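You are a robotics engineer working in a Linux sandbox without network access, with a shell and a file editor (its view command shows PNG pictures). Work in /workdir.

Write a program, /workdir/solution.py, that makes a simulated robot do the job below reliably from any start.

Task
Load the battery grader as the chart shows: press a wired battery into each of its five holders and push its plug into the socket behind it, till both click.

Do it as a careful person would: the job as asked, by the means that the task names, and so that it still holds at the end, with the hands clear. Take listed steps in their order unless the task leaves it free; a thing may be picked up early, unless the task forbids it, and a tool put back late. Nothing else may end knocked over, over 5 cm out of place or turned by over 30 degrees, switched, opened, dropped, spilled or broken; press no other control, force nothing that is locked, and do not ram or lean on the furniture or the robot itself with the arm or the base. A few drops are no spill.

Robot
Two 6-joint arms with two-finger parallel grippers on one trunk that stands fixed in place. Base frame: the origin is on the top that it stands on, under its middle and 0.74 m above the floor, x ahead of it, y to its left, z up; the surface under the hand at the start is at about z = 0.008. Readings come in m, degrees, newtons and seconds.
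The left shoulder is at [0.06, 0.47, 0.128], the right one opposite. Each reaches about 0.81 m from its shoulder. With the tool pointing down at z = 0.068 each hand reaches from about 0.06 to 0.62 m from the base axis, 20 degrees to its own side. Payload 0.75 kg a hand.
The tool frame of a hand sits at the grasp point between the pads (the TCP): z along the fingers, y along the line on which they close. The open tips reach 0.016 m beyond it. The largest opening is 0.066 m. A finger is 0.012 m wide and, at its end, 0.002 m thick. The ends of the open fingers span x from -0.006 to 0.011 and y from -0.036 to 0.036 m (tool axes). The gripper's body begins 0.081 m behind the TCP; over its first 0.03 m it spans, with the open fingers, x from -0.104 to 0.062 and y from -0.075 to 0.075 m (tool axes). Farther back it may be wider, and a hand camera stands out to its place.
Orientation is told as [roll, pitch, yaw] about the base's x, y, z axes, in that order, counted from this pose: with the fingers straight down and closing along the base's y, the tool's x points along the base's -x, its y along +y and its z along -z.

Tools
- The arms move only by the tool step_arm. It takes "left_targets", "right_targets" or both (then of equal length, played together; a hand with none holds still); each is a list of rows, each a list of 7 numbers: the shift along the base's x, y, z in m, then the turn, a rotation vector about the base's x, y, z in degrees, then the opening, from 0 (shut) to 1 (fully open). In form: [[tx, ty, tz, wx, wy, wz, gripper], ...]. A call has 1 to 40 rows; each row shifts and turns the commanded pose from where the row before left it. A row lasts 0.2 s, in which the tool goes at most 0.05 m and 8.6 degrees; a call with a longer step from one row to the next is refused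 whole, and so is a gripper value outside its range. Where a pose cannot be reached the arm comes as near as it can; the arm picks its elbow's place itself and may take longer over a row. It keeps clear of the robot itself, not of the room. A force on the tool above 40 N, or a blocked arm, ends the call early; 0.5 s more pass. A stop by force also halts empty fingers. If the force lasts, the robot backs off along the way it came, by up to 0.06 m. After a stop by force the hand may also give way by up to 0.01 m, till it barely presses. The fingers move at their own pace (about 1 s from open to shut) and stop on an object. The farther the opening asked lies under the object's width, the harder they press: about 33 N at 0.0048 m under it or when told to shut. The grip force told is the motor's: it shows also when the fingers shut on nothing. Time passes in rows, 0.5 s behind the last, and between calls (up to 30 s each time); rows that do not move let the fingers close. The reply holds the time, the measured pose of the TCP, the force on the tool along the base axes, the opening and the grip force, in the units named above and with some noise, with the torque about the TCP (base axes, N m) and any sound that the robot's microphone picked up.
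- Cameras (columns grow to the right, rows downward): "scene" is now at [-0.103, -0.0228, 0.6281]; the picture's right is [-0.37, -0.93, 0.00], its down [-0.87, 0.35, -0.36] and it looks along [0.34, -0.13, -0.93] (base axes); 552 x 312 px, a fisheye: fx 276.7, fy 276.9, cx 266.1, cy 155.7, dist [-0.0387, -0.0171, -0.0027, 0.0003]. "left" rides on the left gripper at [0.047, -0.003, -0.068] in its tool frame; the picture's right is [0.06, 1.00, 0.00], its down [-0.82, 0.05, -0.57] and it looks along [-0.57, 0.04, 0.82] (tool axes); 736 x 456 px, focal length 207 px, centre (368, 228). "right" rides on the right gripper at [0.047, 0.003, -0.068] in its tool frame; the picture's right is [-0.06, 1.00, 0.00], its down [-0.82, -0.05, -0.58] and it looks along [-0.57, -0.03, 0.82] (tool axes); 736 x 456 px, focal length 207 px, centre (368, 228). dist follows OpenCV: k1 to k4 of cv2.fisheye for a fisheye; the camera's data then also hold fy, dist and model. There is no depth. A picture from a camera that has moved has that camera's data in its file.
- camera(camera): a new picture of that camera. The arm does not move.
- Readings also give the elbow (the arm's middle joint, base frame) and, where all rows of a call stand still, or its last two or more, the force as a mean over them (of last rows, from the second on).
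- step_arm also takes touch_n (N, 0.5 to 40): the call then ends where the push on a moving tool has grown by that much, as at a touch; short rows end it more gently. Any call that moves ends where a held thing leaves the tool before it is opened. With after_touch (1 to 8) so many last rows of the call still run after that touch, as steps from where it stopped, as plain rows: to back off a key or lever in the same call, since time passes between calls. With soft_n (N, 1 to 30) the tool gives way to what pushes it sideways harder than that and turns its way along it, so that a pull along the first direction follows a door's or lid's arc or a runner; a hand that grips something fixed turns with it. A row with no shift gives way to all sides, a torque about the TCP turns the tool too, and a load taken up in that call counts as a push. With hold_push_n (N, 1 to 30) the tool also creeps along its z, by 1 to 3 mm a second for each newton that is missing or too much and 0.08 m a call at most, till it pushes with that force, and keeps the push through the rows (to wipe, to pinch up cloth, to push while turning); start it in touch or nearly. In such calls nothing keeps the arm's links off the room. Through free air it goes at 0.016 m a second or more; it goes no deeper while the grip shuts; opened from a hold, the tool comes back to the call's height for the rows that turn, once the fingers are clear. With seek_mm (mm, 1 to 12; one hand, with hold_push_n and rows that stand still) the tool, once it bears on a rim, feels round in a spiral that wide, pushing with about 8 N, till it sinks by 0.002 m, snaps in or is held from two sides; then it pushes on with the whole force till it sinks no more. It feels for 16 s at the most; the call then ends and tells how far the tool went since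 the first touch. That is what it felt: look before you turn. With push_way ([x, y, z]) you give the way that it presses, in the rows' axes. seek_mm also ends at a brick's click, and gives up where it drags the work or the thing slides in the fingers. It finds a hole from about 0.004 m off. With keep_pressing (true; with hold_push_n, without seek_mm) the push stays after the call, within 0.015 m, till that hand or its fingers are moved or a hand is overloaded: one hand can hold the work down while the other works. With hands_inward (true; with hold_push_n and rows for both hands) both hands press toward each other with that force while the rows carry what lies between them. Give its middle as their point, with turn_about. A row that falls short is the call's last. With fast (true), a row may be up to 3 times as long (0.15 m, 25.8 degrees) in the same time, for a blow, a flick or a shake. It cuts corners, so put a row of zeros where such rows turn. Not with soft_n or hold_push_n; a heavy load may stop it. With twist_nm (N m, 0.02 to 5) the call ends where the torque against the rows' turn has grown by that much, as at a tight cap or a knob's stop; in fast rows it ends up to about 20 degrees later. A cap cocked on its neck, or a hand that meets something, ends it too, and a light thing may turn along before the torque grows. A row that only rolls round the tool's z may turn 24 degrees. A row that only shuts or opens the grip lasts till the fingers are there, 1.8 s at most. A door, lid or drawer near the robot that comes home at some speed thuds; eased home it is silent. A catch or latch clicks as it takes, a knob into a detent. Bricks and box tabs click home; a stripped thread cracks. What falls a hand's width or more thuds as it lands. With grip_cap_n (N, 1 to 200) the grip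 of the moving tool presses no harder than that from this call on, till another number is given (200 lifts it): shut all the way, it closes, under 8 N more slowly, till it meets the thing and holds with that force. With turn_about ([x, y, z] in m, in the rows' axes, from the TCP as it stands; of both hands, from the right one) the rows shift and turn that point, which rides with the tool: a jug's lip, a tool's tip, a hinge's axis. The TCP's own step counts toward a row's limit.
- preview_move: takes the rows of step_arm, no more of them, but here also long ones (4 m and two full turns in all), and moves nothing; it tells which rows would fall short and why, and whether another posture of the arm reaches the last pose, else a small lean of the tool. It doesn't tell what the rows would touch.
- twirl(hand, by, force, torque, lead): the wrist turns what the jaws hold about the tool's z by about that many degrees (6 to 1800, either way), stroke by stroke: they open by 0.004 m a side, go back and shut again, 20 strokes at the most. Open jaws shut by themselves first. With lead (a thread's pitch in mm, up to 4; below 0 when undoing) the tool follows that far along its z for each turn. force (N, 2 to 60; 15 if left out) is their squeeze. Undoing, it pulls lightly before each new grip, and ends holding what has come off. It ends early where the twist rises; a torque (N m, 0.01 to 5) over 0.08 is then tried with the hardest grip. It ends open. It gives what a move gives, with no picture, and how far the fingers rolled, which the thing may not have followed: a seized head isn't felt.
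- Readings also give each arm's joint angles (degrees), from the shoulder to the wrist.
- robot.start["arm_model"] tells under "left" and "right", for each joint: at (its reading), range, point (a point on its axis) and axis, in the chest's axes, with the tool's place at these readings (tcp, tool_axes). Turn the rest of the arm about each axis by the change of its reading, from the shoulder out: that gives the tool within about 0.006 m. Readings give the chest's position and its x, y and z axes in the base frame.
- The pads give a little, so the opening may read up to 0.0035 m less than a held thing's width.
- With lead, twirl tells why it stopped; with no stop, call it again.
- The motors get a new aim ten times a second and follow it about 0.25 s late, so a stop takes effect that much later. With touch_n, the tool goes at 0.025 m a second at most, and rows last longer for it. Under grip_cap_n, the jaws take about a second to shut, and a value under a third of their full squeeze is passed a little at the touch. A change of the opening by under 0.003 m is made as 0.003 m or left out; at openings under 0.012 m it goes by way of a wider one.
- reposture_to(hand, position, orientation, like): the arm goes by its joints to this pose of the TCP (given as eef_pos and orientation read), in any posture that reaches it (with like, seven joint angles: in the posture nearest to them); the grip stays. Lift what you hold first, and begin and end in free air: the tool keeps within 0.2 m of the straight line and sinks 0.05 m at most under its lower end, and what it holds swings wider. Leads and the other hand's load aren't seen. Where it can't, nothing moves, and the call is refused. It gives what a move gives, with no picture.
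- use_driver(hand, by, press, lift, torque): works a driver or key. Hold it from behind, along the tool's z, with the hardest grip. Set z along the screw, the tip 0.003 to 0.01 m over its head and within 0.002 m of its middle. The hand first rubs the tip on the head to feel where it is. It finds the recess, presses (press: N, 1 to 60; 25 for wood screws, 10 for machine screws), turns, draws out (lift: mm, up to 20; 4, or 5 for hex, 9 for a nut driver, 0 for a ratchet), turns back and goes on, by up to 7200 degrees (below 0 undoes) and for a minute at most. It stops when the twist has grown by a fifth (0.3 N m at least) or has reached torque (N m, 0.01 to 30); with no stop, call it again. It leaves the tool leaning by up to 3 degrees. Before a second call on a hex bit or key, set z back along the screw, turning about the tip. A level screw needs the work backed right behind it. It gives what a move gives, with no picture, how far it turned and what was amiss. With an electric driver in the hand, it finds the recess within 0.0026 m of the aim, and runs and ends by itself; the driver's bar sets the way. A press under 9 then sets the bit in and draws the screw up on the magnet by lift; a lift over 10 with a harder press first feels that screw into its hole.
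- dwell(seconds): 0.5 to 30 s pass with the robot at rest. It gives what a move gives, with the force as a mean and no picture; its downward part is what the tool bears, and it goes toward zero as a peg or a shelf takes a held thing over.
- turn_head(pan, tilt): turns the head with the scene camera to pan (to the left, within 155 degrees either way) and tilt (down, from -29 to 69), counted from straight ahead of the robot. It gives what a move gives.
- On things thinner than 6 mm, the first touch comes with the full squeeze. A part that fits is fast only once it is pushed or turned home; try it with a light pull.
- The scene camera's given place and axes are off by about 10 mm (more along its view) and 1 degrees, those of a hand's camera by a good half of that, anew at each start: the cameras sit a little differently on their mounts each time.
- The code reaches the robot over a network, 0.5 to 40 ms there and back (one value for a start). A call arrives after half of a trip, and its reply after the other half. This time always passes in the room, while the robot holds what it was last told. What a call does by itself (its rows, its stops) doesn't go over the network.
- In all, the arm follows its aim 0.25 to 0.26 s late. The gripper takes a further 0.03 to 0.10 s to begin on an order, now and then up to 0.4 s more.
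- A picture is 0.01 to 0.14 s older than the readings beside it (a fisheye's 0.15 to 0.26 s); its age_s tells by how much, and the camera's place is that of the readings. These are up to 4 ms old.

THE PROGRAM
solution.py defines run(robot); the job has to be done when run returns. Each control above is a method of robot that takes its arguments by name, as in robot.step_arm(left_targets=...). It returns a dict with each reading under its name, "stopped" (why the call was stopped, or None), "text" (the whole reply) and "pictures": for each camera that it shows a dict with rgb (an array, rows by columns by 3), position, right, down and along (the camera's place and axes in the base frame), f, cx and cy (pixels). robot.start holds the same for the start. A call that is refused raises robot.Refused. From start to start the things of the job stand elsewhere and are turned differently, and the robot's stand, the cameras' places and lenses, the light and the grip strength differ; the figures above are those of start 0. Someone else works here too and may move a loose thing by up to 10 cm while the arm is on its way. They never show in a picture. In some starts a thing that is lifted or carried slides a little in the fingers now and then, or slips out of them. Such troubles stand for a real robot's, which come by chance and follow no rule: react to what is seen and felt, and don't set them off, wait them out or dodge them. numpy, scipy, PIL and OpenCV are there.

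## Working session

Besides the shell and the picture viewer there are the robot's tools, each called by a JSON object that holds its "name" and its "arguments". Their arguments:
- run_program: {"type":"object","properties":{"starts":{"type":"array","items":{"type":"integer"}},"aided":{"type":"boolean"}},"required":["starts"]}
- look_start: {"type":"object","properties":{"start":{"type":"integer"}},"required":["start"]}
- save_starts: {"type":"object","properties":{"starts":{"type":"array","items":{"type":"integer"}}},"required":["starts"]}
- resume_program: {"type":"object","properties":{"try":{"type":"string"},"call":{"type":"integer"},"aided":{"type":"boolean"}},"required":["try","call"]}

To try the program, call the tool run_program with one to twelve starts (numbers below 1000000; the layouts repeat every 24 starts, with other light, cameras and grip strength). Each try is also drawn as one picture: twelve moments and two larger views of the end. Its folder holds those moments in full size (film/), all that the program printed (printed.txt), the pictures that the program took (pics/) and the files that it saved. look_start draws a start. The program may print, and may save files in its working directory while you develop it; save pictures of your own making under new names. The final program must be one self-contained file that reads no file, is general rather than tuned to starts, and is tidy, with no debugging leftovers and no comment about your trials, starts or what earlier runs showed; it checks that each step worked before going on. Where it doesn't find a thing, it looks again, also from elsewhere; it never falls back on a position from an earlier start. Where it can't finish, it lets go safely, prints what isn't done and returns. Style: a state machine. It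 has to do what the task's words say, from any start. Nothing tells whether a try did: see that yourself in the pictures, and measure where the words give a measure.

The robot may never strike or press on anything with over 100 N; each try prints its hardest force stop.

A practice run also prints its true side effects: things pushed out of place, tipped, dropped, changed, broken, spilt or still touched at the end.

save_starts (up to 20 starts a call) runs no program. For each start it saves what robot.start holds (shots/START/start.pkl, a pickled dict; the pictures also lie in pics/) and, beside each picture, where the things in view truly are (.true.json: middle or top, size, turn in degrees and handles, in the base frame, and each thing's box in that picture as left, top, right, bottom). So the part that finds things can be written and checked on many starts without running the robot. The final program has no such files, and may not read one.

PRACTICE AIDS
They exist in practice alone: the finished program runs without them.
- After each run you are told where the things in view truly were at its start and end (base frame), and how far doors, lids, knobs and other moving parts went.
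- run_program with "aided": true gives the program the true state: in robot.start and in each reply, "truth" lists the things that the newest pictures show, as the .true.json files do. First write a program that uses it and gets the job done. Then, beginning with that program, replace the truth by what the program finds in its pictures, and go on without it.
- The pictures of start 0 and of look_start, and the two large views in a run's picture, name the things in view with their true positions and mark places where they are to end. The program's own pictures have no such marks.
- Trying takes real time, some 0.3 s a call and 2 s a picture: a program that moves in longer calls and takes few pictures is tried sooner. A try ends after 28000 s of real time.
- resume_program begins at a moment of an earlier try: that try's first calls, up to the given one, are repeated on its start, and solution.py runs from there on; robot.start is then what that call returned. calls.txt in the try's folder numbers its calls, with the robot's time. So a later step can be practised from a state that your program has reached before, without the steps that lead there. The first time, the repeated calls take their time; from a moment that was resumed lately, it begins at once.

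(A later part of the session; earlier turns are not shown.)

{"name": "run_program", "arguments": {"starts": [600000,600001,600002,600003,600004,600005,600006,600007]}}

```text
start 600000: the program ran to its end; ended at 826 s after 787 calls; force stops 0; side effects: none; picture: runs/109_start600000/film.png
truly, at the start (base frame, m): red battery lead middle [0.414, 0.308, 0.003]; wired battery middle [0.315, 0.32, 0.009], turned -101.0 degrees; white lead plug middle [0.491, 0.286, 0.004], turned -101.0 degrees; red battery lead middle [0.394, 0.238, 0.003]; wired battery middle [0.296, 0.263, 0.009], turned -99.0 degrees; white lead plug middle [0.474, 0.236, 0.004], turned -99.0 degrees; red battery lead middle [0.24, 0.18, 0.003]; wired battery middle [0.147, 0.142, 0.009], turned -72.0 degrees; white lead plug middle [0.318, 0.197, 0.004], turned -72.0 degrees; red battery lead middle [0.464, -0.386, 0.003]; wired battery middle [0.364, -0.386, 0.009], turned -85.0 degrees; white lead plug middle [0.543, -0.369, 0.004], turned -85.0 degrees; red battery lead middle [0.284, -0.376, 0.003]; wired battery middle [0.197, -0.326, 0.009], turned -125.0 degrees; white lead plug middle [0.344, -0.429, 0.004], turned -125.0 degrees; loading chart middle [0.658, -0.058, 0.133], turned -88.0 degrees
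truly, at the end (base frame, m): red battery lead middle [0.401, 0.068, 0.021]; wired battery middle [0.329, 0.052, 0.021], turned -90.0 degrees; white lead plug middle [0.45, 0.052, 0.034], turned -90.0 degrees; red battery lead middle [0.406, -0.028, 0.022]; wired battery middle [0.33, -0.014, 0.021], turned -90.0 degrees; white lead plug middle [0.45, -0.014, 0.034], turned -90.0 degrees; red battery lead middle [0.4, -0.062, 0.023]; wired battery middle [0.329, -0.08, 0.021], turned -90.0 degrees; white lead plug middle [0.45, -0.08, 0.034], turned -90.0 degrees; red battery lead middle [0.401, -0.23, 0.022]; wired battery middle [0.33, -0.212, 0.021], turned -90.0 degrees; white lead plug middle [0.45, -0.212, 0.034], turned -90.0 degrees; red battery lead middle [0.405, -0.132, 0.021]; wired battery middle [0.33, -0.146, 0.021], turned -90.0 degrees; white lead plug middle [0.45, -0.146, 0.034], turned -90.0 degrees

start 600001: the program ran to its end; ended at 843 s after 792 calls; force stops 0; side effects: none; picture: runs/109_start600001/film.png
truly, at the start (base frame, m): red battery lead middle [0.389, 0.429, 0.003]; wired battery middle [0.289, 0.429, 0.009], turned -94.0 degrees; red battery lead middle [0.316, 0.286, 0.003]; wired battery middle [0.22, 0.315, 0.009], turned -101.0 degrees; white lead plug middle [0.396, 0.279, 0.004], turned -101.0 degrees; red battery lead middle [0.411, 0.226, 0.003]; wired battery middle [0.312, 0.21, 0.009], turned -86.0 degrees; white lead plug middle [0.491, 0.223, 0.004], turned -86.0 degrees; red battery lead middle [0.284, -0.231, 0.008]; wired battery middle [0.274, -0.221, 0.009], turned 53.0 degrees; white lead plug middle [0.359, -0.251, 0.004], turned -95.0 degrees; red battery lead middle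 [0.307, -0.393, 0.003]; wired battery middle [0.22, -0.444, 0.009], turned -65.0 degrees; white lead plug middle [0.382, -0.368, 0.004], turned -65.0 degrees; loading chart middle [0.656, -0.014, 0.133], turned -89.0 degrees
truly, at the end (base frame, m): red battery lead middle [0.401, 0.118, 0.021]; wired battery middle [0.329, 0.102, 0.021], turned -90.0 degrees; white lead plug middle [0.45, 0.102, 0.034], turned -90.0 degrees; red battery lead middle [0.405, 0.021, 0.021]; wired battery middle [0.33, 0.036, 0.021], turned -90.0 degrees; white lead plug middle [0.45, 0.036, 0.034], turned -90.0 degrees; red battery lead middle [0.401, -0.013, 0.022]; wired battery middle [0.33, -0.03, 0.021], turned -90.0 degrees; white lead plug middle [0.45, -0.03, 0.034], turned -90.0 degrees; red battery lead middle [0.398, -0.162, 0.022]; wired battery middle [0.329, -0.162, 0.022], turned -90.0 degrees; white lead plug middle [0.45, -0.162, 0.034], turned -90.0 degrees; red battery lead middle [0.406, -0.081, 0.022]; wired battery middle [0.331, -0.096, 0.021], turned -90.0 degrees; white lead plug middle [0.45, -0.096, 0.034], turned -90.0 degrees

start 600002: the program ran to its end; ended at 861 s after 795 calls; force stops 0; side effects: none; picture: runs/109_start600002/film.png
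truly, at the start (base frame, m): red battery lead middle [0.308, 0.378, 0.003]; wired battery middle [0.208, 0.382, 0.009], turned -96.0 degrees; white lead plug middle [0.387, 0.362, 0.004], turned -96.0 degrees; red battery lead middle [0.3, 0.28, 0.003]; wired battery middle [0.207, 0.317, 0.009], turned -106.0 degrees; white lead plug middle [0.379, 0.267, 0.004], turned -106.0 degrees; red battery lead middle [0.369, 0.23, 0.003]; wired battery middle [0.27, 0.245, 0.009], turned -103.0 degrees; white lead plug middle [0.445, 0.203, 0.004], turned -103.0 degrees; red battery lead middle [0.284, -0.257, 0.006]; wired battery middle [0.229, -0.251, 0.009], turned -8.0 degrees; white lead plug middle [0.348, -0.302, 0.004], turned -80.0 degrees; red battery lead middle [0.435, -0.415, 0.003]; wired battery middle [0.336, -0.43, 0.009], turned -86.0 degrees; white lead plug middle [0.515, -0.419, 0.004], turned -86.0 degrees; loading chart middle [0.669, -0.025, 0.133], turned -89.0 degrees
truly, at the end (base frame, m): red battery lead middle [0.401, 0.118, 0.021]; wired battery middle [0.33, 0.102, 0.021], turned -90.0 degrees; white lead plug middle [0.45, 0.102, 0.034], turned -90.0 degrees; red battery lead middle [0.405, 0.021, 0.021]; wired battery middle [0.329, 0.036, 0.021], turned -90.0 degrees; white lead plug middle [0.45, 0.036, 0.034], turned -90.0 degrees; red battery lead middle [0.401, -0.013, 0.022]; wired battery middle [0.329, -0.03, 0.021], turned -90.0 degrees; white lead plug middle [0.45, -0.03, 0.034], turned -90.0 degrees; red battery lead middle [0.393, -0.171, 0.032]; wired battery middle [0.329, -0.162, 0.021], turned -90.0 degrees; white lead plug middle [0.45, -0.162, 0.034], turned -90.0 degrees; red battery lead middle [0.405,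 -0.082, 0.021]; wired battery middle [0.329, -0.096, 0.021], turned -90.0 degrees; white lead plug middle [0.45, -0.096, 0.034], turned -90.0 degrees
RELAY: the fingers do not get to the lead
TOUCH_PANEL: the fingers hold the plug too near to its nose

start 600003: the program ran to its end; ended at 751 s after 735 calls; force stops 0; side effects: none; picture: runs/109_start600003/film.png
truly, at the start (base frame, m): red battery lead middle [0.471, 0.33, 0.003]; wired battery middle [0.38, 0.371, 0.009], turned -118.0 degrees; white lead plug middle [0.538, 0.287, 0.004], turned -118.0 degrees; red battery lead middle [0.402, 0.258, 0.004]; wired battery middle [0.307, 0.29, 0.009], turned -103.0 degrees; white lead plug middle [0.482, 0.248, 0.004], turned -103.0 degrees; red battery lead middle [0.359, 0.248, 0.003]; wired battery middle [0.266, 0.212, 0.009], turned -73.0 degrees; white lead plug middle [0.438, 0.263, 0.004], turned -73.0 degrees; red battery lead middle [0.424, -0.305, 0.003]; wired battery middle [0.337, -0.254, 0.009], turned -115.0 degrees; white lead plug middle [0.5, -0.33, 0.004], turned -115.0 degrees; red battery lead middle [0.3, -0.361, 0.003]; wired battery middle [0.207, -0.397, 0.009], turned -74.0 degrees; white lead plug middle [0.379, -0.347, 0.004], turned -74.0 degrees; loading chart middle [0.663, -0.048, 0.133], turned -92.0 degrees
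truly, at the end (base frame, m): red battery lead middle [0.401, 0.118, 0.021]; wired battery middle [0.329, 0.102, 0.021], turned -90.0 degrees; white lead plug middle [0.45, 0.102, 0.034], turned -90.0 degrees; red battery lead middle [0.405, -0.045, 0.021]; wired battery middle [0.331, -0.03, 0.021], turned -90.0 degrees; white lead plug middle [0.45, -0.03, 0.034], turned -90.0 degrees; red battery lead middle [0.401, 0.053, 0.022]; wired battery middle [0.33, 0.036, 0.021], turned -90.0 degrees; white lead plug middle [0.45, 0.036, 0.034], turned -90.0 degrees; red battery lead middle [0.401, -0.114, 0.022]; wired battery middle [0.329, -0.096, 0.021], turned -90.0 degrees; white lead plug middle [0.45, -0.096, 0.034], turned -90.0 degrees; red battery lead middle [0.404, -0.147, 0.021]; wired battery middle [0.329, -0.162, 0.021], turned -90.0 degrees; white lead plug middle [0.45, -0.162, 0.034], turned -90.0 degrees
PICK_CELL: the fingers do not get around it

start 600004: the program ran to its end; ended at 823 s after 790 calls; force stops 0; side effects: none; picture: runs/109_start600004/film.png
truly, at the start (base frame, m): red battery lead middle [0.411, 0.363, 0.003]; wired battery middle [0.311, 0.349, 0.009], turned -86.0 degrees; red battery lead middle [0.307, 0.304, 0.003]; wired battery middle [0.226, 0.363, 0.009], turned -121.0 degrees; white lead plug middle [0.381, 0.271, 0.004], turned -121.0 degrees; red battery lead middle [0.386, 0.226, 0.003]; wired battery middle [0.289, 0.252, 0.009], turned -109.0 degrees; white lead plug middle [0.459, 0.192, 0.004], turned -109.0 degrees; red battery lead middle [0.212, -0.234, 0.003]; wired battery middle [0.128, -0.178, 0.009], turned -118.0 degrees; white lead plug middle [0.287, -0.263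, 0.004], turned -118.0 degrees; red battery lead middle [0.306, -0.376, 0.003]; wired battery middle [0.213, -0.415, 0.009], turned -72.0 degrees; white lead plug middle [0.384, -0.36, 0.004], turned -72.0 degrees; loading chart middle [0.665, -0.045, 0.133], turned -91.0 degrees
truly, at the end (base frame, m): red battery lead middle [0.402, 0.053, 0.022]; wired battery middle [0.331, 0.036, 0.021], turned -90.0 degrees; white lead plug middle [0.45, 0.036, 0.034], turned -90.0 degrees; red battery lead middle [0.405, 0.087, 0.021]; wired battery middle [0.33, 0.102, 0.021], turned -90.0 degrees; white lead plug middle [0.45, 0.102, 0.034], turned -90.0 degrees; red battery lead middle [0.401, -0.013, 0.021]; wired battery middle [0.329, -0.03, 0.021], turned -90.0 degrees; white lead plug middle [0.45, -0.03, 0.034], turned -90.0 degrees; red battery lead middle [0.401, -0.114, 0.022]; wired battery middle [0.331, -0.096, 0.021], turned -90.0 degrees; white lead plug middle [0.45, -0.096, 0.034], turned -90.0 degrees; red battery lead middle [0.405, -0.147, 0.021]; wired battery middle [0.329, -0.162, 0.021], turned -90.0 degrees; white lead plug middle [0.45, -0.162, 0.034], turned -90.0 degrees
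PICK_CELL: the fingers do not get around it

start 600005: the program ran to its end; ended at 784 s after 741 calls; force stops 0; side effects: none; picture: runs/109_start600005/film.png
truly, at the start (base frame, m): red battery lead middle [0.345, 0.331, 0.003]; wired battery middle [0.245, 0.332, 0.009], turned -94.0 degrees; white lead plug middle [0.424, 0.318, 0.004], turned -94.0 degrees; red battery lead middle [0.39, 0.27, 0.003]; wired battery middle [0.29, 0.267, 0.009], turned -83.0 degrees; white lead plug middle [0.468, 0.288, 0.004], turned -83.0 degrees; red battery lead middle [0.307, 0.158, 0.003]; wired battery middle [0.232, 0.091, 0.009], turned -53.0 degrees; white lead plug middle [0.376, 0.199, 0.004], turned -53.0 degrees; red battery lead middle [0.279, -0.335, 0.003]; wired battery middle [0.192, -0.285, 0.009], turned -114.0 degrees; white lead plug middle [0.355, -0.36, 0.004], turned -114.0 degrees; red battery lead middle [0.318, -0.431, 0.003]; wired battery middle [0.219, -0.449, 0.009], turned -85.0 degrees; white lead plug middle [0.398, -0.433, 0.004], turned -85.0 degrees; loading chart middle [0.669, -0.08, 0.133], turned -90.0 degrees
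truly, at the end (base frame, m): red battery lead middle [0.402, 0.068, 0.021]; wired battery middle [0.33, 0.052, 0.021], turned -90.0 degrees; white lead plug middle [0.45, 0.052, 0.034], turned -90.0 degrees; red battery lead middle [0.406, -0.029, 0.021]; wired battery middle [0.331, -0.014, 0.021], turned -90.0 degrees; white lead plug middle [0.45, -0.014, 0.034], turned -90.0 degrees; red battery lead middle [0.401, -0.063, 0.022]; wired battery middle [0.33, -0.08, 0.021], turned -90.0 degrees; white lead plug middle [0.45, -0.08, 0.034], turned -90.0 degrees; red battery lead middle [0.4, -0.164, 0.023]; wired battery middle [0.329, -0.146, 0.021], turned -90.0 degrees; white lead plug middle [0.45, -0.146, 0.034], turned -90.0 degrees; red battery lead middle [0.405, -0.197, 0.021]; wired battery middle [0.33, -0.212, 0.021], turned -90.0 degrees; white lead plug middle [0.45, -0.212, 0.034], turned -90.0 degrees

start 600006: the program ran to its end; ended at 1036 s after 959 calls; force stops 0; side effects: none; picture: runs/109_start600006/film.png
truly, at the start (base frame, m): red battery lead middle [0.282, 0.477, 0.003]; wired battery middle [0.194, 0.524, 0.009], turned -122.0 degrees; white lead plug middle [0.346, 0.428, 0.004], turned -122.0 degrees; red battery lead middle [0.26, 0.355, 0.003]; wired battery middle [0.161, 0.365, 0.009], turned -90.0 degrees; white lead plug middle [0.34, 0.364, 0.004], turned -90.0 degrees; red battery lead middle [0.462, 0.345, 0.003]; wired battery middle [0.373, 0.297, 0.009], turned -66.0 degrees; white lead plug middle [0.538, 0.369, 0.004], turned -66.0 degrees; red battery lead middle [0.239, -0.143, 0.003]; wired battery middle [0.151, -0.095, 0.009], turned -121.0 degrees; white lead plug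 middle [0.306, -0.187, 0.004], turned -121.0 degrees; red battery lead middle [0.328, -0.214, 0.005]; wired battery middle [0.243, -0.16, 0.009], turned -122.0 degrees; loading chart middle [0.668, 0.041, 0.133], turned -91.0 degrees
truly, at the end (base frame, m): red battery lead middle [0.402, 0.218, 0.021]; wired battery middle [0.328, 0.202, 0.021], turned -90.0 degrees; white lead plug middle [0.45, 0.202, 0.034], turned -90.0 degrees; red battery lead middle [0.406, 0.121, 0.021]; wired battery middle [0.331, 0.136, 0.021], turned -90.0 degrees; white lead plug middle [0.45, 0.136, 0.034], turned -89.0 degrees; red battery lead middle [0.401, 0.087, 0.022]; wired battery middle [0.33, 0.07, 0.021], turned -90.0 degrees; white lead plug middle [0.45, 0.07, 0.034], turned -89.0 degrees; red battery lead middle [0.402, -0.001, 0.02]; wired battery middle [0.33, 0.004, 0.021], turned -90.0 degrees; white lead plug middle [0.45, 0.004, 0.034], turned -90.0 degrees; red battery lead middle [0.397, -0.067, 0.033]; wired battery middle [0.33, -0.062, 0.021], turned -90.0 degrees; white lead plug middle [0.45, -0.062, 0.034], turned -90.0 degrees
CALIBRATE: the right camera does not find the grader
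TOUCH_PANEL: the fingers hold the plug too near to its nose

start 600007: the program ran to its end; ended at 831 s after 770 calls; force stops 0; side effects: none; picture: runs/109_start600007/film.png
truly, at the start (base frame, m): red battery lead middle [0.309, 0.29, 0.003]; wired battery middle [0.209, 0.295, 0.009], turned -97.0 degrees; white lead plug middle [0.387, 0.273, 0.004], turned -97.0 degrees; red battery lead middle [0.117, 0.201, 0.003]; wired battery middle [0.019, 0.219, 0.009], turned -95.0 degrees; white lead plug middle [0.197, 0.203, 0.004], turned -95.0 degrees; red battery lead middle [0.17, 0.16, 0.003]; wired battery middle [0.069, 0.159, 0.009], turned -94.0 degrees; white lead plug middle [0.248, 0.146, 0.004], turned -94.0 degrees; red battery lead middle [0.128, -0.301, 0.003]; wired battery middle [0.123, -0.273, 0.009], turned 95.0 degrees; white lead plug middle [0.208, -0.302, 0.004], turned -79.0 degrees; red battery lead middle [0.327, -0.385, 0.003]; wired battery middle [0.228, -0.4, 0.009], turned -86.0 degrees; white lead plug middle [0.407, -0.389, 0.004], turned -86.0 degrees; loading chart middle [0.506, -0.09, 0.133], turned -91.0 degrees
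truly, at the end (base frame, m): red battery lead middle [0.252, 0.068, 0.021]; wired battery middle [0.181, 0.052, 0.021], turned -90.0 degrees; white lead plug middle [0.3, 0.052, 0.034], turned -90.0 degrees; red battery lead middle [0.256, -0.029, 0.021]; wired battery middle [0.181, -0.014, 0.021], turned -90.0 degrees; white lead plug middle [0.3, -0.014, 0.034], turned -90.0 degrees; red battery lead middle [0.252, -0.063, 0.022]; wired battery middle [0.181, -0.08, 0.021], turned -90.0 degrees; white lead plug middle [0.3, -0.08, 0.034], turned -90.0 degrees; red battery lead middle [0.241, -0.194, 0.025]; wired battery middle [0.18, -0.212, 0.021], turned -90.0 degrees; white lead plug middle [0.3, -0.212, 0.034], turned -90.0 degrees; red battery lead middle [0.255, -0.132, 0.022]; wired battery middle [0.18, -0.146, 0.021], turned -90.0 degrees; white lead plug middle [0.3, -0.146, 0.034], turned -90.0 degrees; lanyard box middle [0.55, 0.66, 0.038], turned -92.0 degrees
```

```bash
cd /workdir && cmp solution.py bak/final_v6.py && echo same && wc -l solution.py && ls runs | tail -5
```

```text
same
2116 solution.py
109_start600003
109_start600004
109_start600005
109_start600006
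109_start600007
```

{"name": "run_program", "arguments": {"starts": [600008,600009,600010,600011,600012,600013,600014,600015]}}

```text
start 600008: the program ran to its end; ended at 729 s after 712 calls; force stops 0; side effects: none; picture: runs/110_start600008/film.png
truly, at the start (base frame, m): red battery lead middle [0.379, 0.392, 0.003]; wired battery middle [0.285, 0.358, 0.009], turned -74.0 degrees; white lead plug middle [0.457, 0.407, 0.004], turned -74.0 degrees; red battery lead middle [0.314, 0.286, 0.003]; wired battery middle [0.215, 0.271, 0.009], turned -76.0 degrees; white lead plug middle [0.39, 0.315, 0.004], turned -76.0 degrees; red battery lead middle [0.265, 0.227, 0.003]; wired battery middle [0.165, 0.226, 0.009], turned -94.0 degrees; white lead plug middle [0.344, 0.213, 0.004], turned -94.0 degrees; red battery lead middle [0.418, -0.305, 0.003]; wired battery middle [0.321, -0.28, 0.009], turned -99.0 degrees; white lead plug middle [0.498, -0.308, 0.004], turned -99.0 degrees; red battery lead middle [0.262, -0.299, 0.003]; wired battery middle [0.169, -0.274, 0.009], turned -116.0 degrees; white lead plug middle [0.328, -0.338, 0.004], turned -119.0 degrees; loading chart middle [0.614, -0.048, 0.133], turned -91.0 degrees
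truly, at the end (base frame, m): red battery lead middle [0.352, 0.118, 0.021]; wired battery middle [0.28, 0.102, 0.021], turned -90.0 degrees; white lead plug middle [0.4, 0.102, 0.034], turned -90.0 degrees; red battery lead middle [0.355, 0.021, 0.021]; wired battery middle [0.281, 0.036, 0.021], turned -90.0 degrees; white lead plug middle [0.4, 0.036, 0.034], turned -90.0 degrees; red battery lead middle [0.351, -0.013, 0.022]; wired battery middle [0.279, -0.03, 0.021], turned -90.0 degrees; white lead plug middle [0.4, -0.03, 0.034], turned -90.0 degrees; red battery lead middle [0.351, -0.18, 0.022]; wired battery middle [0.28, -0.162, 0.021], turned -90.0 degrees; white lead plug middle [0.4, -0.162, 0.034], turned -90.0 degrees; red battery lead middle [0.352, -0.078, 0.021]; wired battery middle [0.28, -0.096, 0.021], turned -90.0 degrees; white lead plug middle [0.4, -0.096, 0.034], turned -91.0 degrees

start 600009: the program ran to its end; ended at 852 s after 819 calls; force stops 0; side effects: none; picture: runs/110_start600009/film.png
truly, at the start (base frame, m): red battery lead middle [0.379, 0.262, 0.006]; wired battery middle [0.285, 0.301, 0.009], turned -105.0 degrees; white lead plug middle [0.454, 0.226, 0.004], turned -113.0 degrees; red battery lead middle [0.353, 0.264, 0.003]; wired battery middle [0.256, 0.24, 0.009], turned -71.0 degrees; white lead plug middle [0.425, 0.3, 0.004], turned -71.0 degrees; red battery lead middle [0.232, 0.204, 0.005]; wired battery middle [0.175, 0.156, 0.009], turned 8.0 degrees; white lead plug middle [0.315, 0.208, 0.004], turned -85.0 degrees; red battery lead middle [0.21, -0.311, 0.003]; wired battery middle [0.121, -0.265, 0.009], turned -112.0 degrees; white lead plug middle [0.287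, -0.332, 0.004], turned -112.0 degrees; red battery lead middle [0.368, -0.399, 0.003]; wired battery middle [0.293, -0.466, 0.009], turned -53.0 degrees; white lead plug middle [0.436, -0.358, 0.004], turned -53.0 degrees; loading chart middle [0.608, -0.043, 0.133], turned -90.0 degrees
truly, at the end (base frame, m): red battery lead middle [0.356, -0.079, 0.024]; wired battery middle [0.28, -0.08, 0.021], turned -90.0 degrees; white lead plug middle [0.4, -0.08, 0.034], turned -90.0 degrees; red battery lead middle [0.353, -0.031, 0.021]; wired battery middle [0.28, -0.014, 0.021], turned -90.0 degrees; white lead plug middle [0.4, -0.014, 0.034], turned -91.0 degrees; red battery lead middle [0.345, 0.046, 0.029]; wired battery middle [0.28, 0.052, 0.021], turned -90.0 degrees; white lead plug middle [0.4, 0.052, 0.034], turned -89.0 degrees; red battery lead middle [0.351, -0.164, 0.021]; wired battery middle [0.28, -0.146, 0.021], turned -90.0 degrees; white lead plug middle [0.4, -0.146, 0.034], turned -90.0 degrees; red battery lead middle [0.355, -0.197, 0.022]; wired battery middle [0.28, -0.212, 0.021], turned -90.0 degrees; white lead plug middle [0.4, -0.212, 0.034], turned -90.0 degrees

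start 600010: the program ran to its end; ended at 768 s after 727 calls; force stops 0; side effects: none; picture: runs/110_start600010/film.png
truly, at the start (base frame, m): red battery lead middle [0.269, 0.367, 0.003]; wired battery middle [0.169, 0.367, 0.009], turned -94.0 degrees; white lead plug middle [0.348, 0.356, 0.004], turned -94.0 degrees; red battery lead middle [0.274, 0.175, 0.003]; wired battery middle [0.174, 0.182, 0.009], turned -89.0 degrees; white lead plug middle [0.353, 0.186, 0.004], turned -89.0 degrees; red battery lead middle [0.374, 0.22, 0.003]; wired battery middle [0.275, 0.234, 0.009], turned -103.0 degrees; white lead plug middle [0.45, 0.195, 0.004], turned -103.0 degrees; red battery lead middle [0.409, -0.334, 0.006]; wired battery middle [0.311, -0.296, 0.009], turned -114.0 degrees; white lead plug middle [0.489, -0.36, 0.004], turned -104.0 degrees; red battery lead middle [0.476, -0.387, 0.003]; wired battery middle [0.376, -0.395, 0.009], turned -90.0 degrees; loading chart middle [0.658, 0.003, 0.133], turned -91.0 degrees
truly, at the end (base frame, m): red battery lead middle [0.402, 0.117, 0.021]; wired battery middle [0.329, 0.102, 0.021], turned -90.0 degrees; white lead plug middle [0.45, 0.102, 0.034], turned -89.0 degrees; red battery lead middle [0.405, -0.045, 0.022]; wired battery middle [0.329, -0.03, 0.021], turned -90.0 degrees; white lead plug middle [0.45, -0.03, 0.034], turned -90.0 degrees; red battery lead middle [0.402, 0.053, 0.021]; wired battery middle [0.331, 0.036, 0.021], turned -90.0 degrees; white lead plug middle [0.45, 0.036, 0.034], turned -90.0 degrees; red battery lead middle [0.407, -0.097, 0.024]; wired battery middle [0.329, -0.096, 0.021], turned -90.0 degrees; white lead plug middle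 [0.45, -0.096, 0.034], turned -90.0 degrees; red battery lead middle [0.405, -0.148, 0.021]; wired battery middle [0.329, -0.162, 0.021], turned -90.0 degrees; white lead plug middle [0.45, -0.162, 0.034], turned -90.0 degrees

start 600011: the program ran to its end; ended at 840 s after 824 calls; force stops 0; side effects: none; picture: runs/110_start600011/film.png
truly, at the start (base frame, m): red battery lead middle [0.215, 0.314, 0.003]; wired battery middle [0.116, 0.302, 0.009], turned -87.0 degrees; white lead plug middle [0.295, 0.312, 0.004], turned -87.0 degrees; red battery lead middle [0.219, 0.252, 0.003]; wired battery middle [0.119, 0.265, 0.009], turned -92.0 degrees; white lead plug middle [0.299, 0.259, 0.004], turned -92.0 degrees; red battery lead middle [0.227, 0.168, 0.003]; wired battery middle [0.13, 0.144, 0.009], turned -81.0 degrees; white lead plug middle [0.307, 0.173, 0.004], turned -81.0 degrees; red battery lead middle [0.42, -0.376, 0.003]; wired battery middle [0.344, -0.31, 0.009], turned -125.0 degrees; white lead plug middle [0.49, -0.414, 0.004], turned -125.0 degrees; red battery lead middle [0.261, -0.435, 0.003]; wired battery middle [0.174, -0.383, 0.009], turned -126.0 degrees; white lead plug middle [0.32, -0.488, 0.004], turned -126.0 degrees; loading chart middle [0.616, -0.156, 0.133], turned -92.0 degrees
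truly, at the end (base frame, m): red battery lead middle [0.351, 0.068, 0.021]; wired battery middle [0.279, 0.052, 0.021], turned -90.0 degrees; white lead plug middle [0.4, 0.052, 0.034], turned -90.0 degrees; red battery lead middle [0.354, -0.03, 0.021]; wired battery middle [0.28, -0.014, 0.021], turned -90.0 degrees; white lead plug middle [0.4, -0.014, 0.034], turned -90.0 degrees; red battery lead middle [0.351, -0.063, 0.022]; wired battery middle [0.279, -0.08, 0.021], turned -90.0 degrees; white lead plug middle [0.4, -0.08, 0.034], turned -90.0 degrees; red battery lead middle [0.351, -0.164, 0.022]; wired battery middle [0.279, -0.146, 0.021], turned -90.0 degrees; white lead plug middle [0.4, -0.146, 0.034], turned -90.0 degrees; red battery lead middle [0.354, -0.198, 0.021]; wired battery middle [0.279, -0.212, 0.021], turned -90.0 degrees; white lead plug middle [0.4, -0.212, 0.034], turned -90.0 degrees

start 600012: the program ran to its end; ended at 980 s after 888 calls; force stops 0; side effects: none; picture: runs/110_start600012/film.png
truly, at the start (base frame, m): red battery lead middle [0.242, 0.384, 0.003]; wired battery middle [0.15, 0.343, 0.009], turned -70.0 degrees; white lead plug middle [0.319, 0.404, 0.004], turned -70.0 degrees; red battery lead middle [0.366, 0.316, 0.003]; wired battery middle [0.266, 0.325, 0.009], turned -90.0 degrees; white lead plug middle [0.446, 0.325, 0.004], turned -90.0 degrees; red battery lead middle [0.417, 0.21, 0.003]; wired battery middle [0.318, 0.196, 0.009], turned -86.0 degrees; white lead plug middle [0.497, 0.207, 0.004], turned -86.0 degrees; red battery lead middle [0.286, -0.234, 0.004]; wired battery middle [0.274, -0.221, 0.01], turned 45.0 degrees; white lead plug middle [0.356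, -0.257, 0.004], turned -63.0 degrees; red battery lead middle [0.294, -0.392, 0.003]; wired battery middle [0.205, -0.438, 0.009], turned -68.0 degrees; white lead plug middle [0.371, -0.371, 0.004], turned -68.0 degrees; loading chart middle [0.66, -0.033, 0.133], turned -90.0 degrees
truly, at the end (base frame, m): red battery lead middle [0.402, 0.119, 0.021]; wired battery middle [0.33, 0.102, 0.021], turned -90.0 degrees; white lead plug middle [0.45, 0.102, 0.034], turned -90.0 degrees; red battery lead middle [0.404, 0.021, 0.021]; wired battery middle [0.328, 0.036, 0.021], turned -90.0 degrees; white lead plug middle [0.45, 0.036, 0.034], turned -90.0 degrees; red battery lead middle [0.4, -0.012, 0.022]; wired battery middle [0.329, -0.03, 0.021], turned -90.0 degrees; white lead plug middle [0.45, -0.03, 0.034], turned -91.0 degrees; red battery lead middle [0.395, -0.167, 0.03]; wired battery middle [0.33, -0.162, 0.021], turned 90.0 degrees; white lead plug middle [0.45, -0.162, 0.034], turned -90.0 degrees; red battery lead middle [0.404, -0.081, 0.021]; wired battery middle [0.329, -0.096, 0.021], turned -90.0 degrees; white lead plug middle [0.45, -0.096, 0.034], turned -90.0 degrees

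start 600013: the program ran to its end; ended at 1174 s after 1074 calls; force stops 0; side effects: none; picture: runs/110_start600013/film.png
truly, at the start (base frame, m): red battery lead middle [0.325, 0.328, 0.003]; wired battery middle [0.227, 0.312, 0.009], turned -85.0 degrees; white lead plug middle [0.405, 0.328, 0.004], turned -85.0 degrees; red battery lead middle [0.262, 0.194, 0.004]; wired battery middle [0.258, 0.171, 0.009], turned 101.0 degrees; white lead plug middle [0.3, 0.233, 0.005], turned -83.0 degrees; red battery lead middle [0.246, 0.161, 0.021]; wired battery middle [0.185, 0.209, 0.009], turned -148.0 degrees; white lead plug middle [0.308, 0.154, 0.005], turned -113.0 degrees; red battery lead middle [0.251, -0.311, 0.003]; wired battery middle [0.153, -0.287, 0.009], turned -99.0 degrees; white lead plug middle [0.331, -0.314, 0.004], turned -99.0 degrees; red battery lead middle [0.302, -0.426, 0.003]; wired battery middle [0.213, -0.472, 0.009], turned -67.0 degrees; white lead plug middle [0.379, -0.403, 0.004], turned -67.0 degrees; loading chart middle [0.604, -0.106, 0.133], turned -90.0 degrees
truly, at the end (base frame, m): red battery lead middle [0.354, -0.064, 0.02]; wired battery middle [0.279, -0.08, 0.021], turned -90.0 degrees; white lead plug middle [0.4, -0.08, 0.034], turned -90.0 degrees; red battery lead middle [0.347, -0.034, 0.027]; wired battery middle [0.28, -0.014, 0.021], turned -90.0 degrees; white lead plug middle [0.4, -0.014, 0.034], turned -90.0 degrees; red battery lead middle [0.347, 0.049, 0.045]; wired battery middle [0.281, 0.052, 0.021], turned -90.0 degrees; white lead plug middle [0.4, 0.052, 0.034], turned -90.0 degrees; red battery lead middle [0.352, -0.164, 0.022]; wired battery middle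 [0.281, -0.146, 0.021], turned -90.0 degrees; white lead plug middle [0.4, -0.146, 0.034], turned -90.0 degrees; red battery lead middle [0.354, -0.197, 0.022]; wired battery middle [0.279, -0.212, 0.021], turned -90.0 degrees; white lead plug middle [0.4, -0.212, 0.034], turned -90.0 degrees
TOUCH_PANEL: the plug does not get to the panel
TOUCH_PANEL: the fingers hold the plug too near to its nose
RELAY: there is no room for the fingers at the lead
TOUCH_PANEL: the fingers hold the plug too near to its nose
RELAY: there is no room for the fingers at the lead

start 600014: the program ran to its end; ended at 885 s after 859 calls; force stops 0; side effects: none; picture: runs/110_start600014/film.png
truly, at the start (base frame, m): red battery lead middle [0.306, 0.42, 0.003]; wired battery middle [0.23, 0.389, 0.009], turned -75.0 degrees; white lead plug middle [0.36, 0.391, 0.004], turned -119.0 degrees; red battery lead middle [0.206, 0.241, 0.003]; wired battery middle [0.108, 0.261, 0.009], turned -96.0 degrees; white lead plug middle [0.287, 0.242, 0.005], turned -97.0 degrees; red battery lead middle [0.304, 0.235, 0.005]; wired battery middle [0.229, 0.239, 0.011], turned -102.0 degrees; white lead plug middle [0.36, 0.237, 0.004], turned -69.0 degrees; red battery lead middle [0.301, -0.339, 0.003]; wired battery middle [0.215, -0.288, 0.009], turned -115.0 degrees; white lead plug middle [0.377, -0.365, 0.004], turned -115.0 degrees; red battery lead middle [0.29, -0.453, 0.003]; wired battery middle [0.204, -0.503, 0.009], turned -65.0 degrees; white lead plug middle [0.366, -0.426, 0.004], turned -65.0 degrees; loading chart middle [0.601, -0.126, 0.133], turned -90.0 degrees
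truly, at the end (base frame, m): red battery lead middle [0.35, 0.005, 0.025]; wired battery middle [0.279, -0.014, 0.021], turned -90.0 degrees; white lead plug middle [0.399, -0.014, 0.034], turned -91.0 degrees; red battery lead middle [0.355, -0.095, 0.021]; wired battery middle [0.28, -0.08, 0.021], turned -90.0 degrees; white lead plug middle [0.4, -0.08, 0.034], turned -90.0 degrees; red battery lead middle [0.35, 0.063, 0.024]; wired battery middle [0.28, 0.052, 0.021], turned -90.0 degrees; white lead plug middle [0.4, 0.052, 0.034], turned -91.0 degrees; red battery lead middle [0.351, -0.164, 0.022]; wired battery middle [0.279, -0.146, 0.021], turned -90.0 degrees; white lead plug middle [0.4, -0.146, 0.034], turned -91.0 degrees; red battery lead middle [0.354, -0.198, 0.021]; wired battery middle [0.279, -0.212, 0.021], turned -90.0 degrees; white lead plug middle [0.4, -0.212, 0.034], turned -90.0 degrees

start 600015: the program ran to its end; ended at 849 s after 774 calls; force stops 0; side effects: none; picture: runs/110_start600015/film.png
truly, at the start (base frame, m): red battery lead middle [0.178, 0.278, 0.003]; wired battery middle [0.09, 0.23, 0.009], turned -66.0 degrees; white lead plug middle [0.254, 0.304, 0.004], turned -66.0 degrees; red battery lead middle [0.326, 0.229, 0.003]; wired battery middle [0.226, 0.236, 0.009], turned -89.0 degrees; white lead plug middle [0.405, 0.24, 0.004], turned -89.0 degrees; red battery lead middle [0.294, 0.202, 0.003]; wired battery middle [0.195, 0.189, 0.009], turned -87.0 degrees; white lead plug middle [0.374, 0.199, 0.004], turned -87.0 degrees; red battery lead middle [0.237, -0.347, 0.003]; wired battery middle [0.142, -0.318, 0.009], turned -102.0 degrees; white lead plug middle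 [0.317, -0.354, 0.004], turned -102.0 degrees; red battery lead middle [0.433, -0.428, 0.003]; wired battery middle [0.336, -0.405, 0.009], turned -108.0 degrees; loading chart middle [0.61, -0.115, 0.133], turned -93.0 degrees
truly, at the end (base frame, m): red battery lead middle [0.351, 0.002, 0.021]; wired battery middle [0.279, -0.014, 0.021], turned -90.0 degrees; white lead plug middle [0.4, -0.014, 0.034], turned -90.0 degrees; red battery lead middle [0.355, 0.037, 0.021]; wired battery middle [0.281, 0.052, 0.021], turned -90.0 degrees; white lead plug middle [0.4, 0.052, 0.034], turned -90.0 degrees; red battery lead middle [0.351, -0.063, 0.021]; wired battery middle [0.279, -0.08, 0.021], turned -90.0 degrees; white lead plug middle [0.4, -0.08, 0.034], turned -90.0 degrees; red battery lead middle [0.351, -0.164, 0.023]; wired battery middle [0.28, -0.146, 0.021], turned -90.0 degrees; white lead plug middle [0.4, -0.146, 0.034], turned -90.0 degrees; red battery lead middle [0.355, -0.197, 0.021]; wired battery middle [0.28, -0.212, 0.021], turned -90.0 degrees; white lead plug middle [0.4, -0.212, 0.034], turned -90.0 degrees
```

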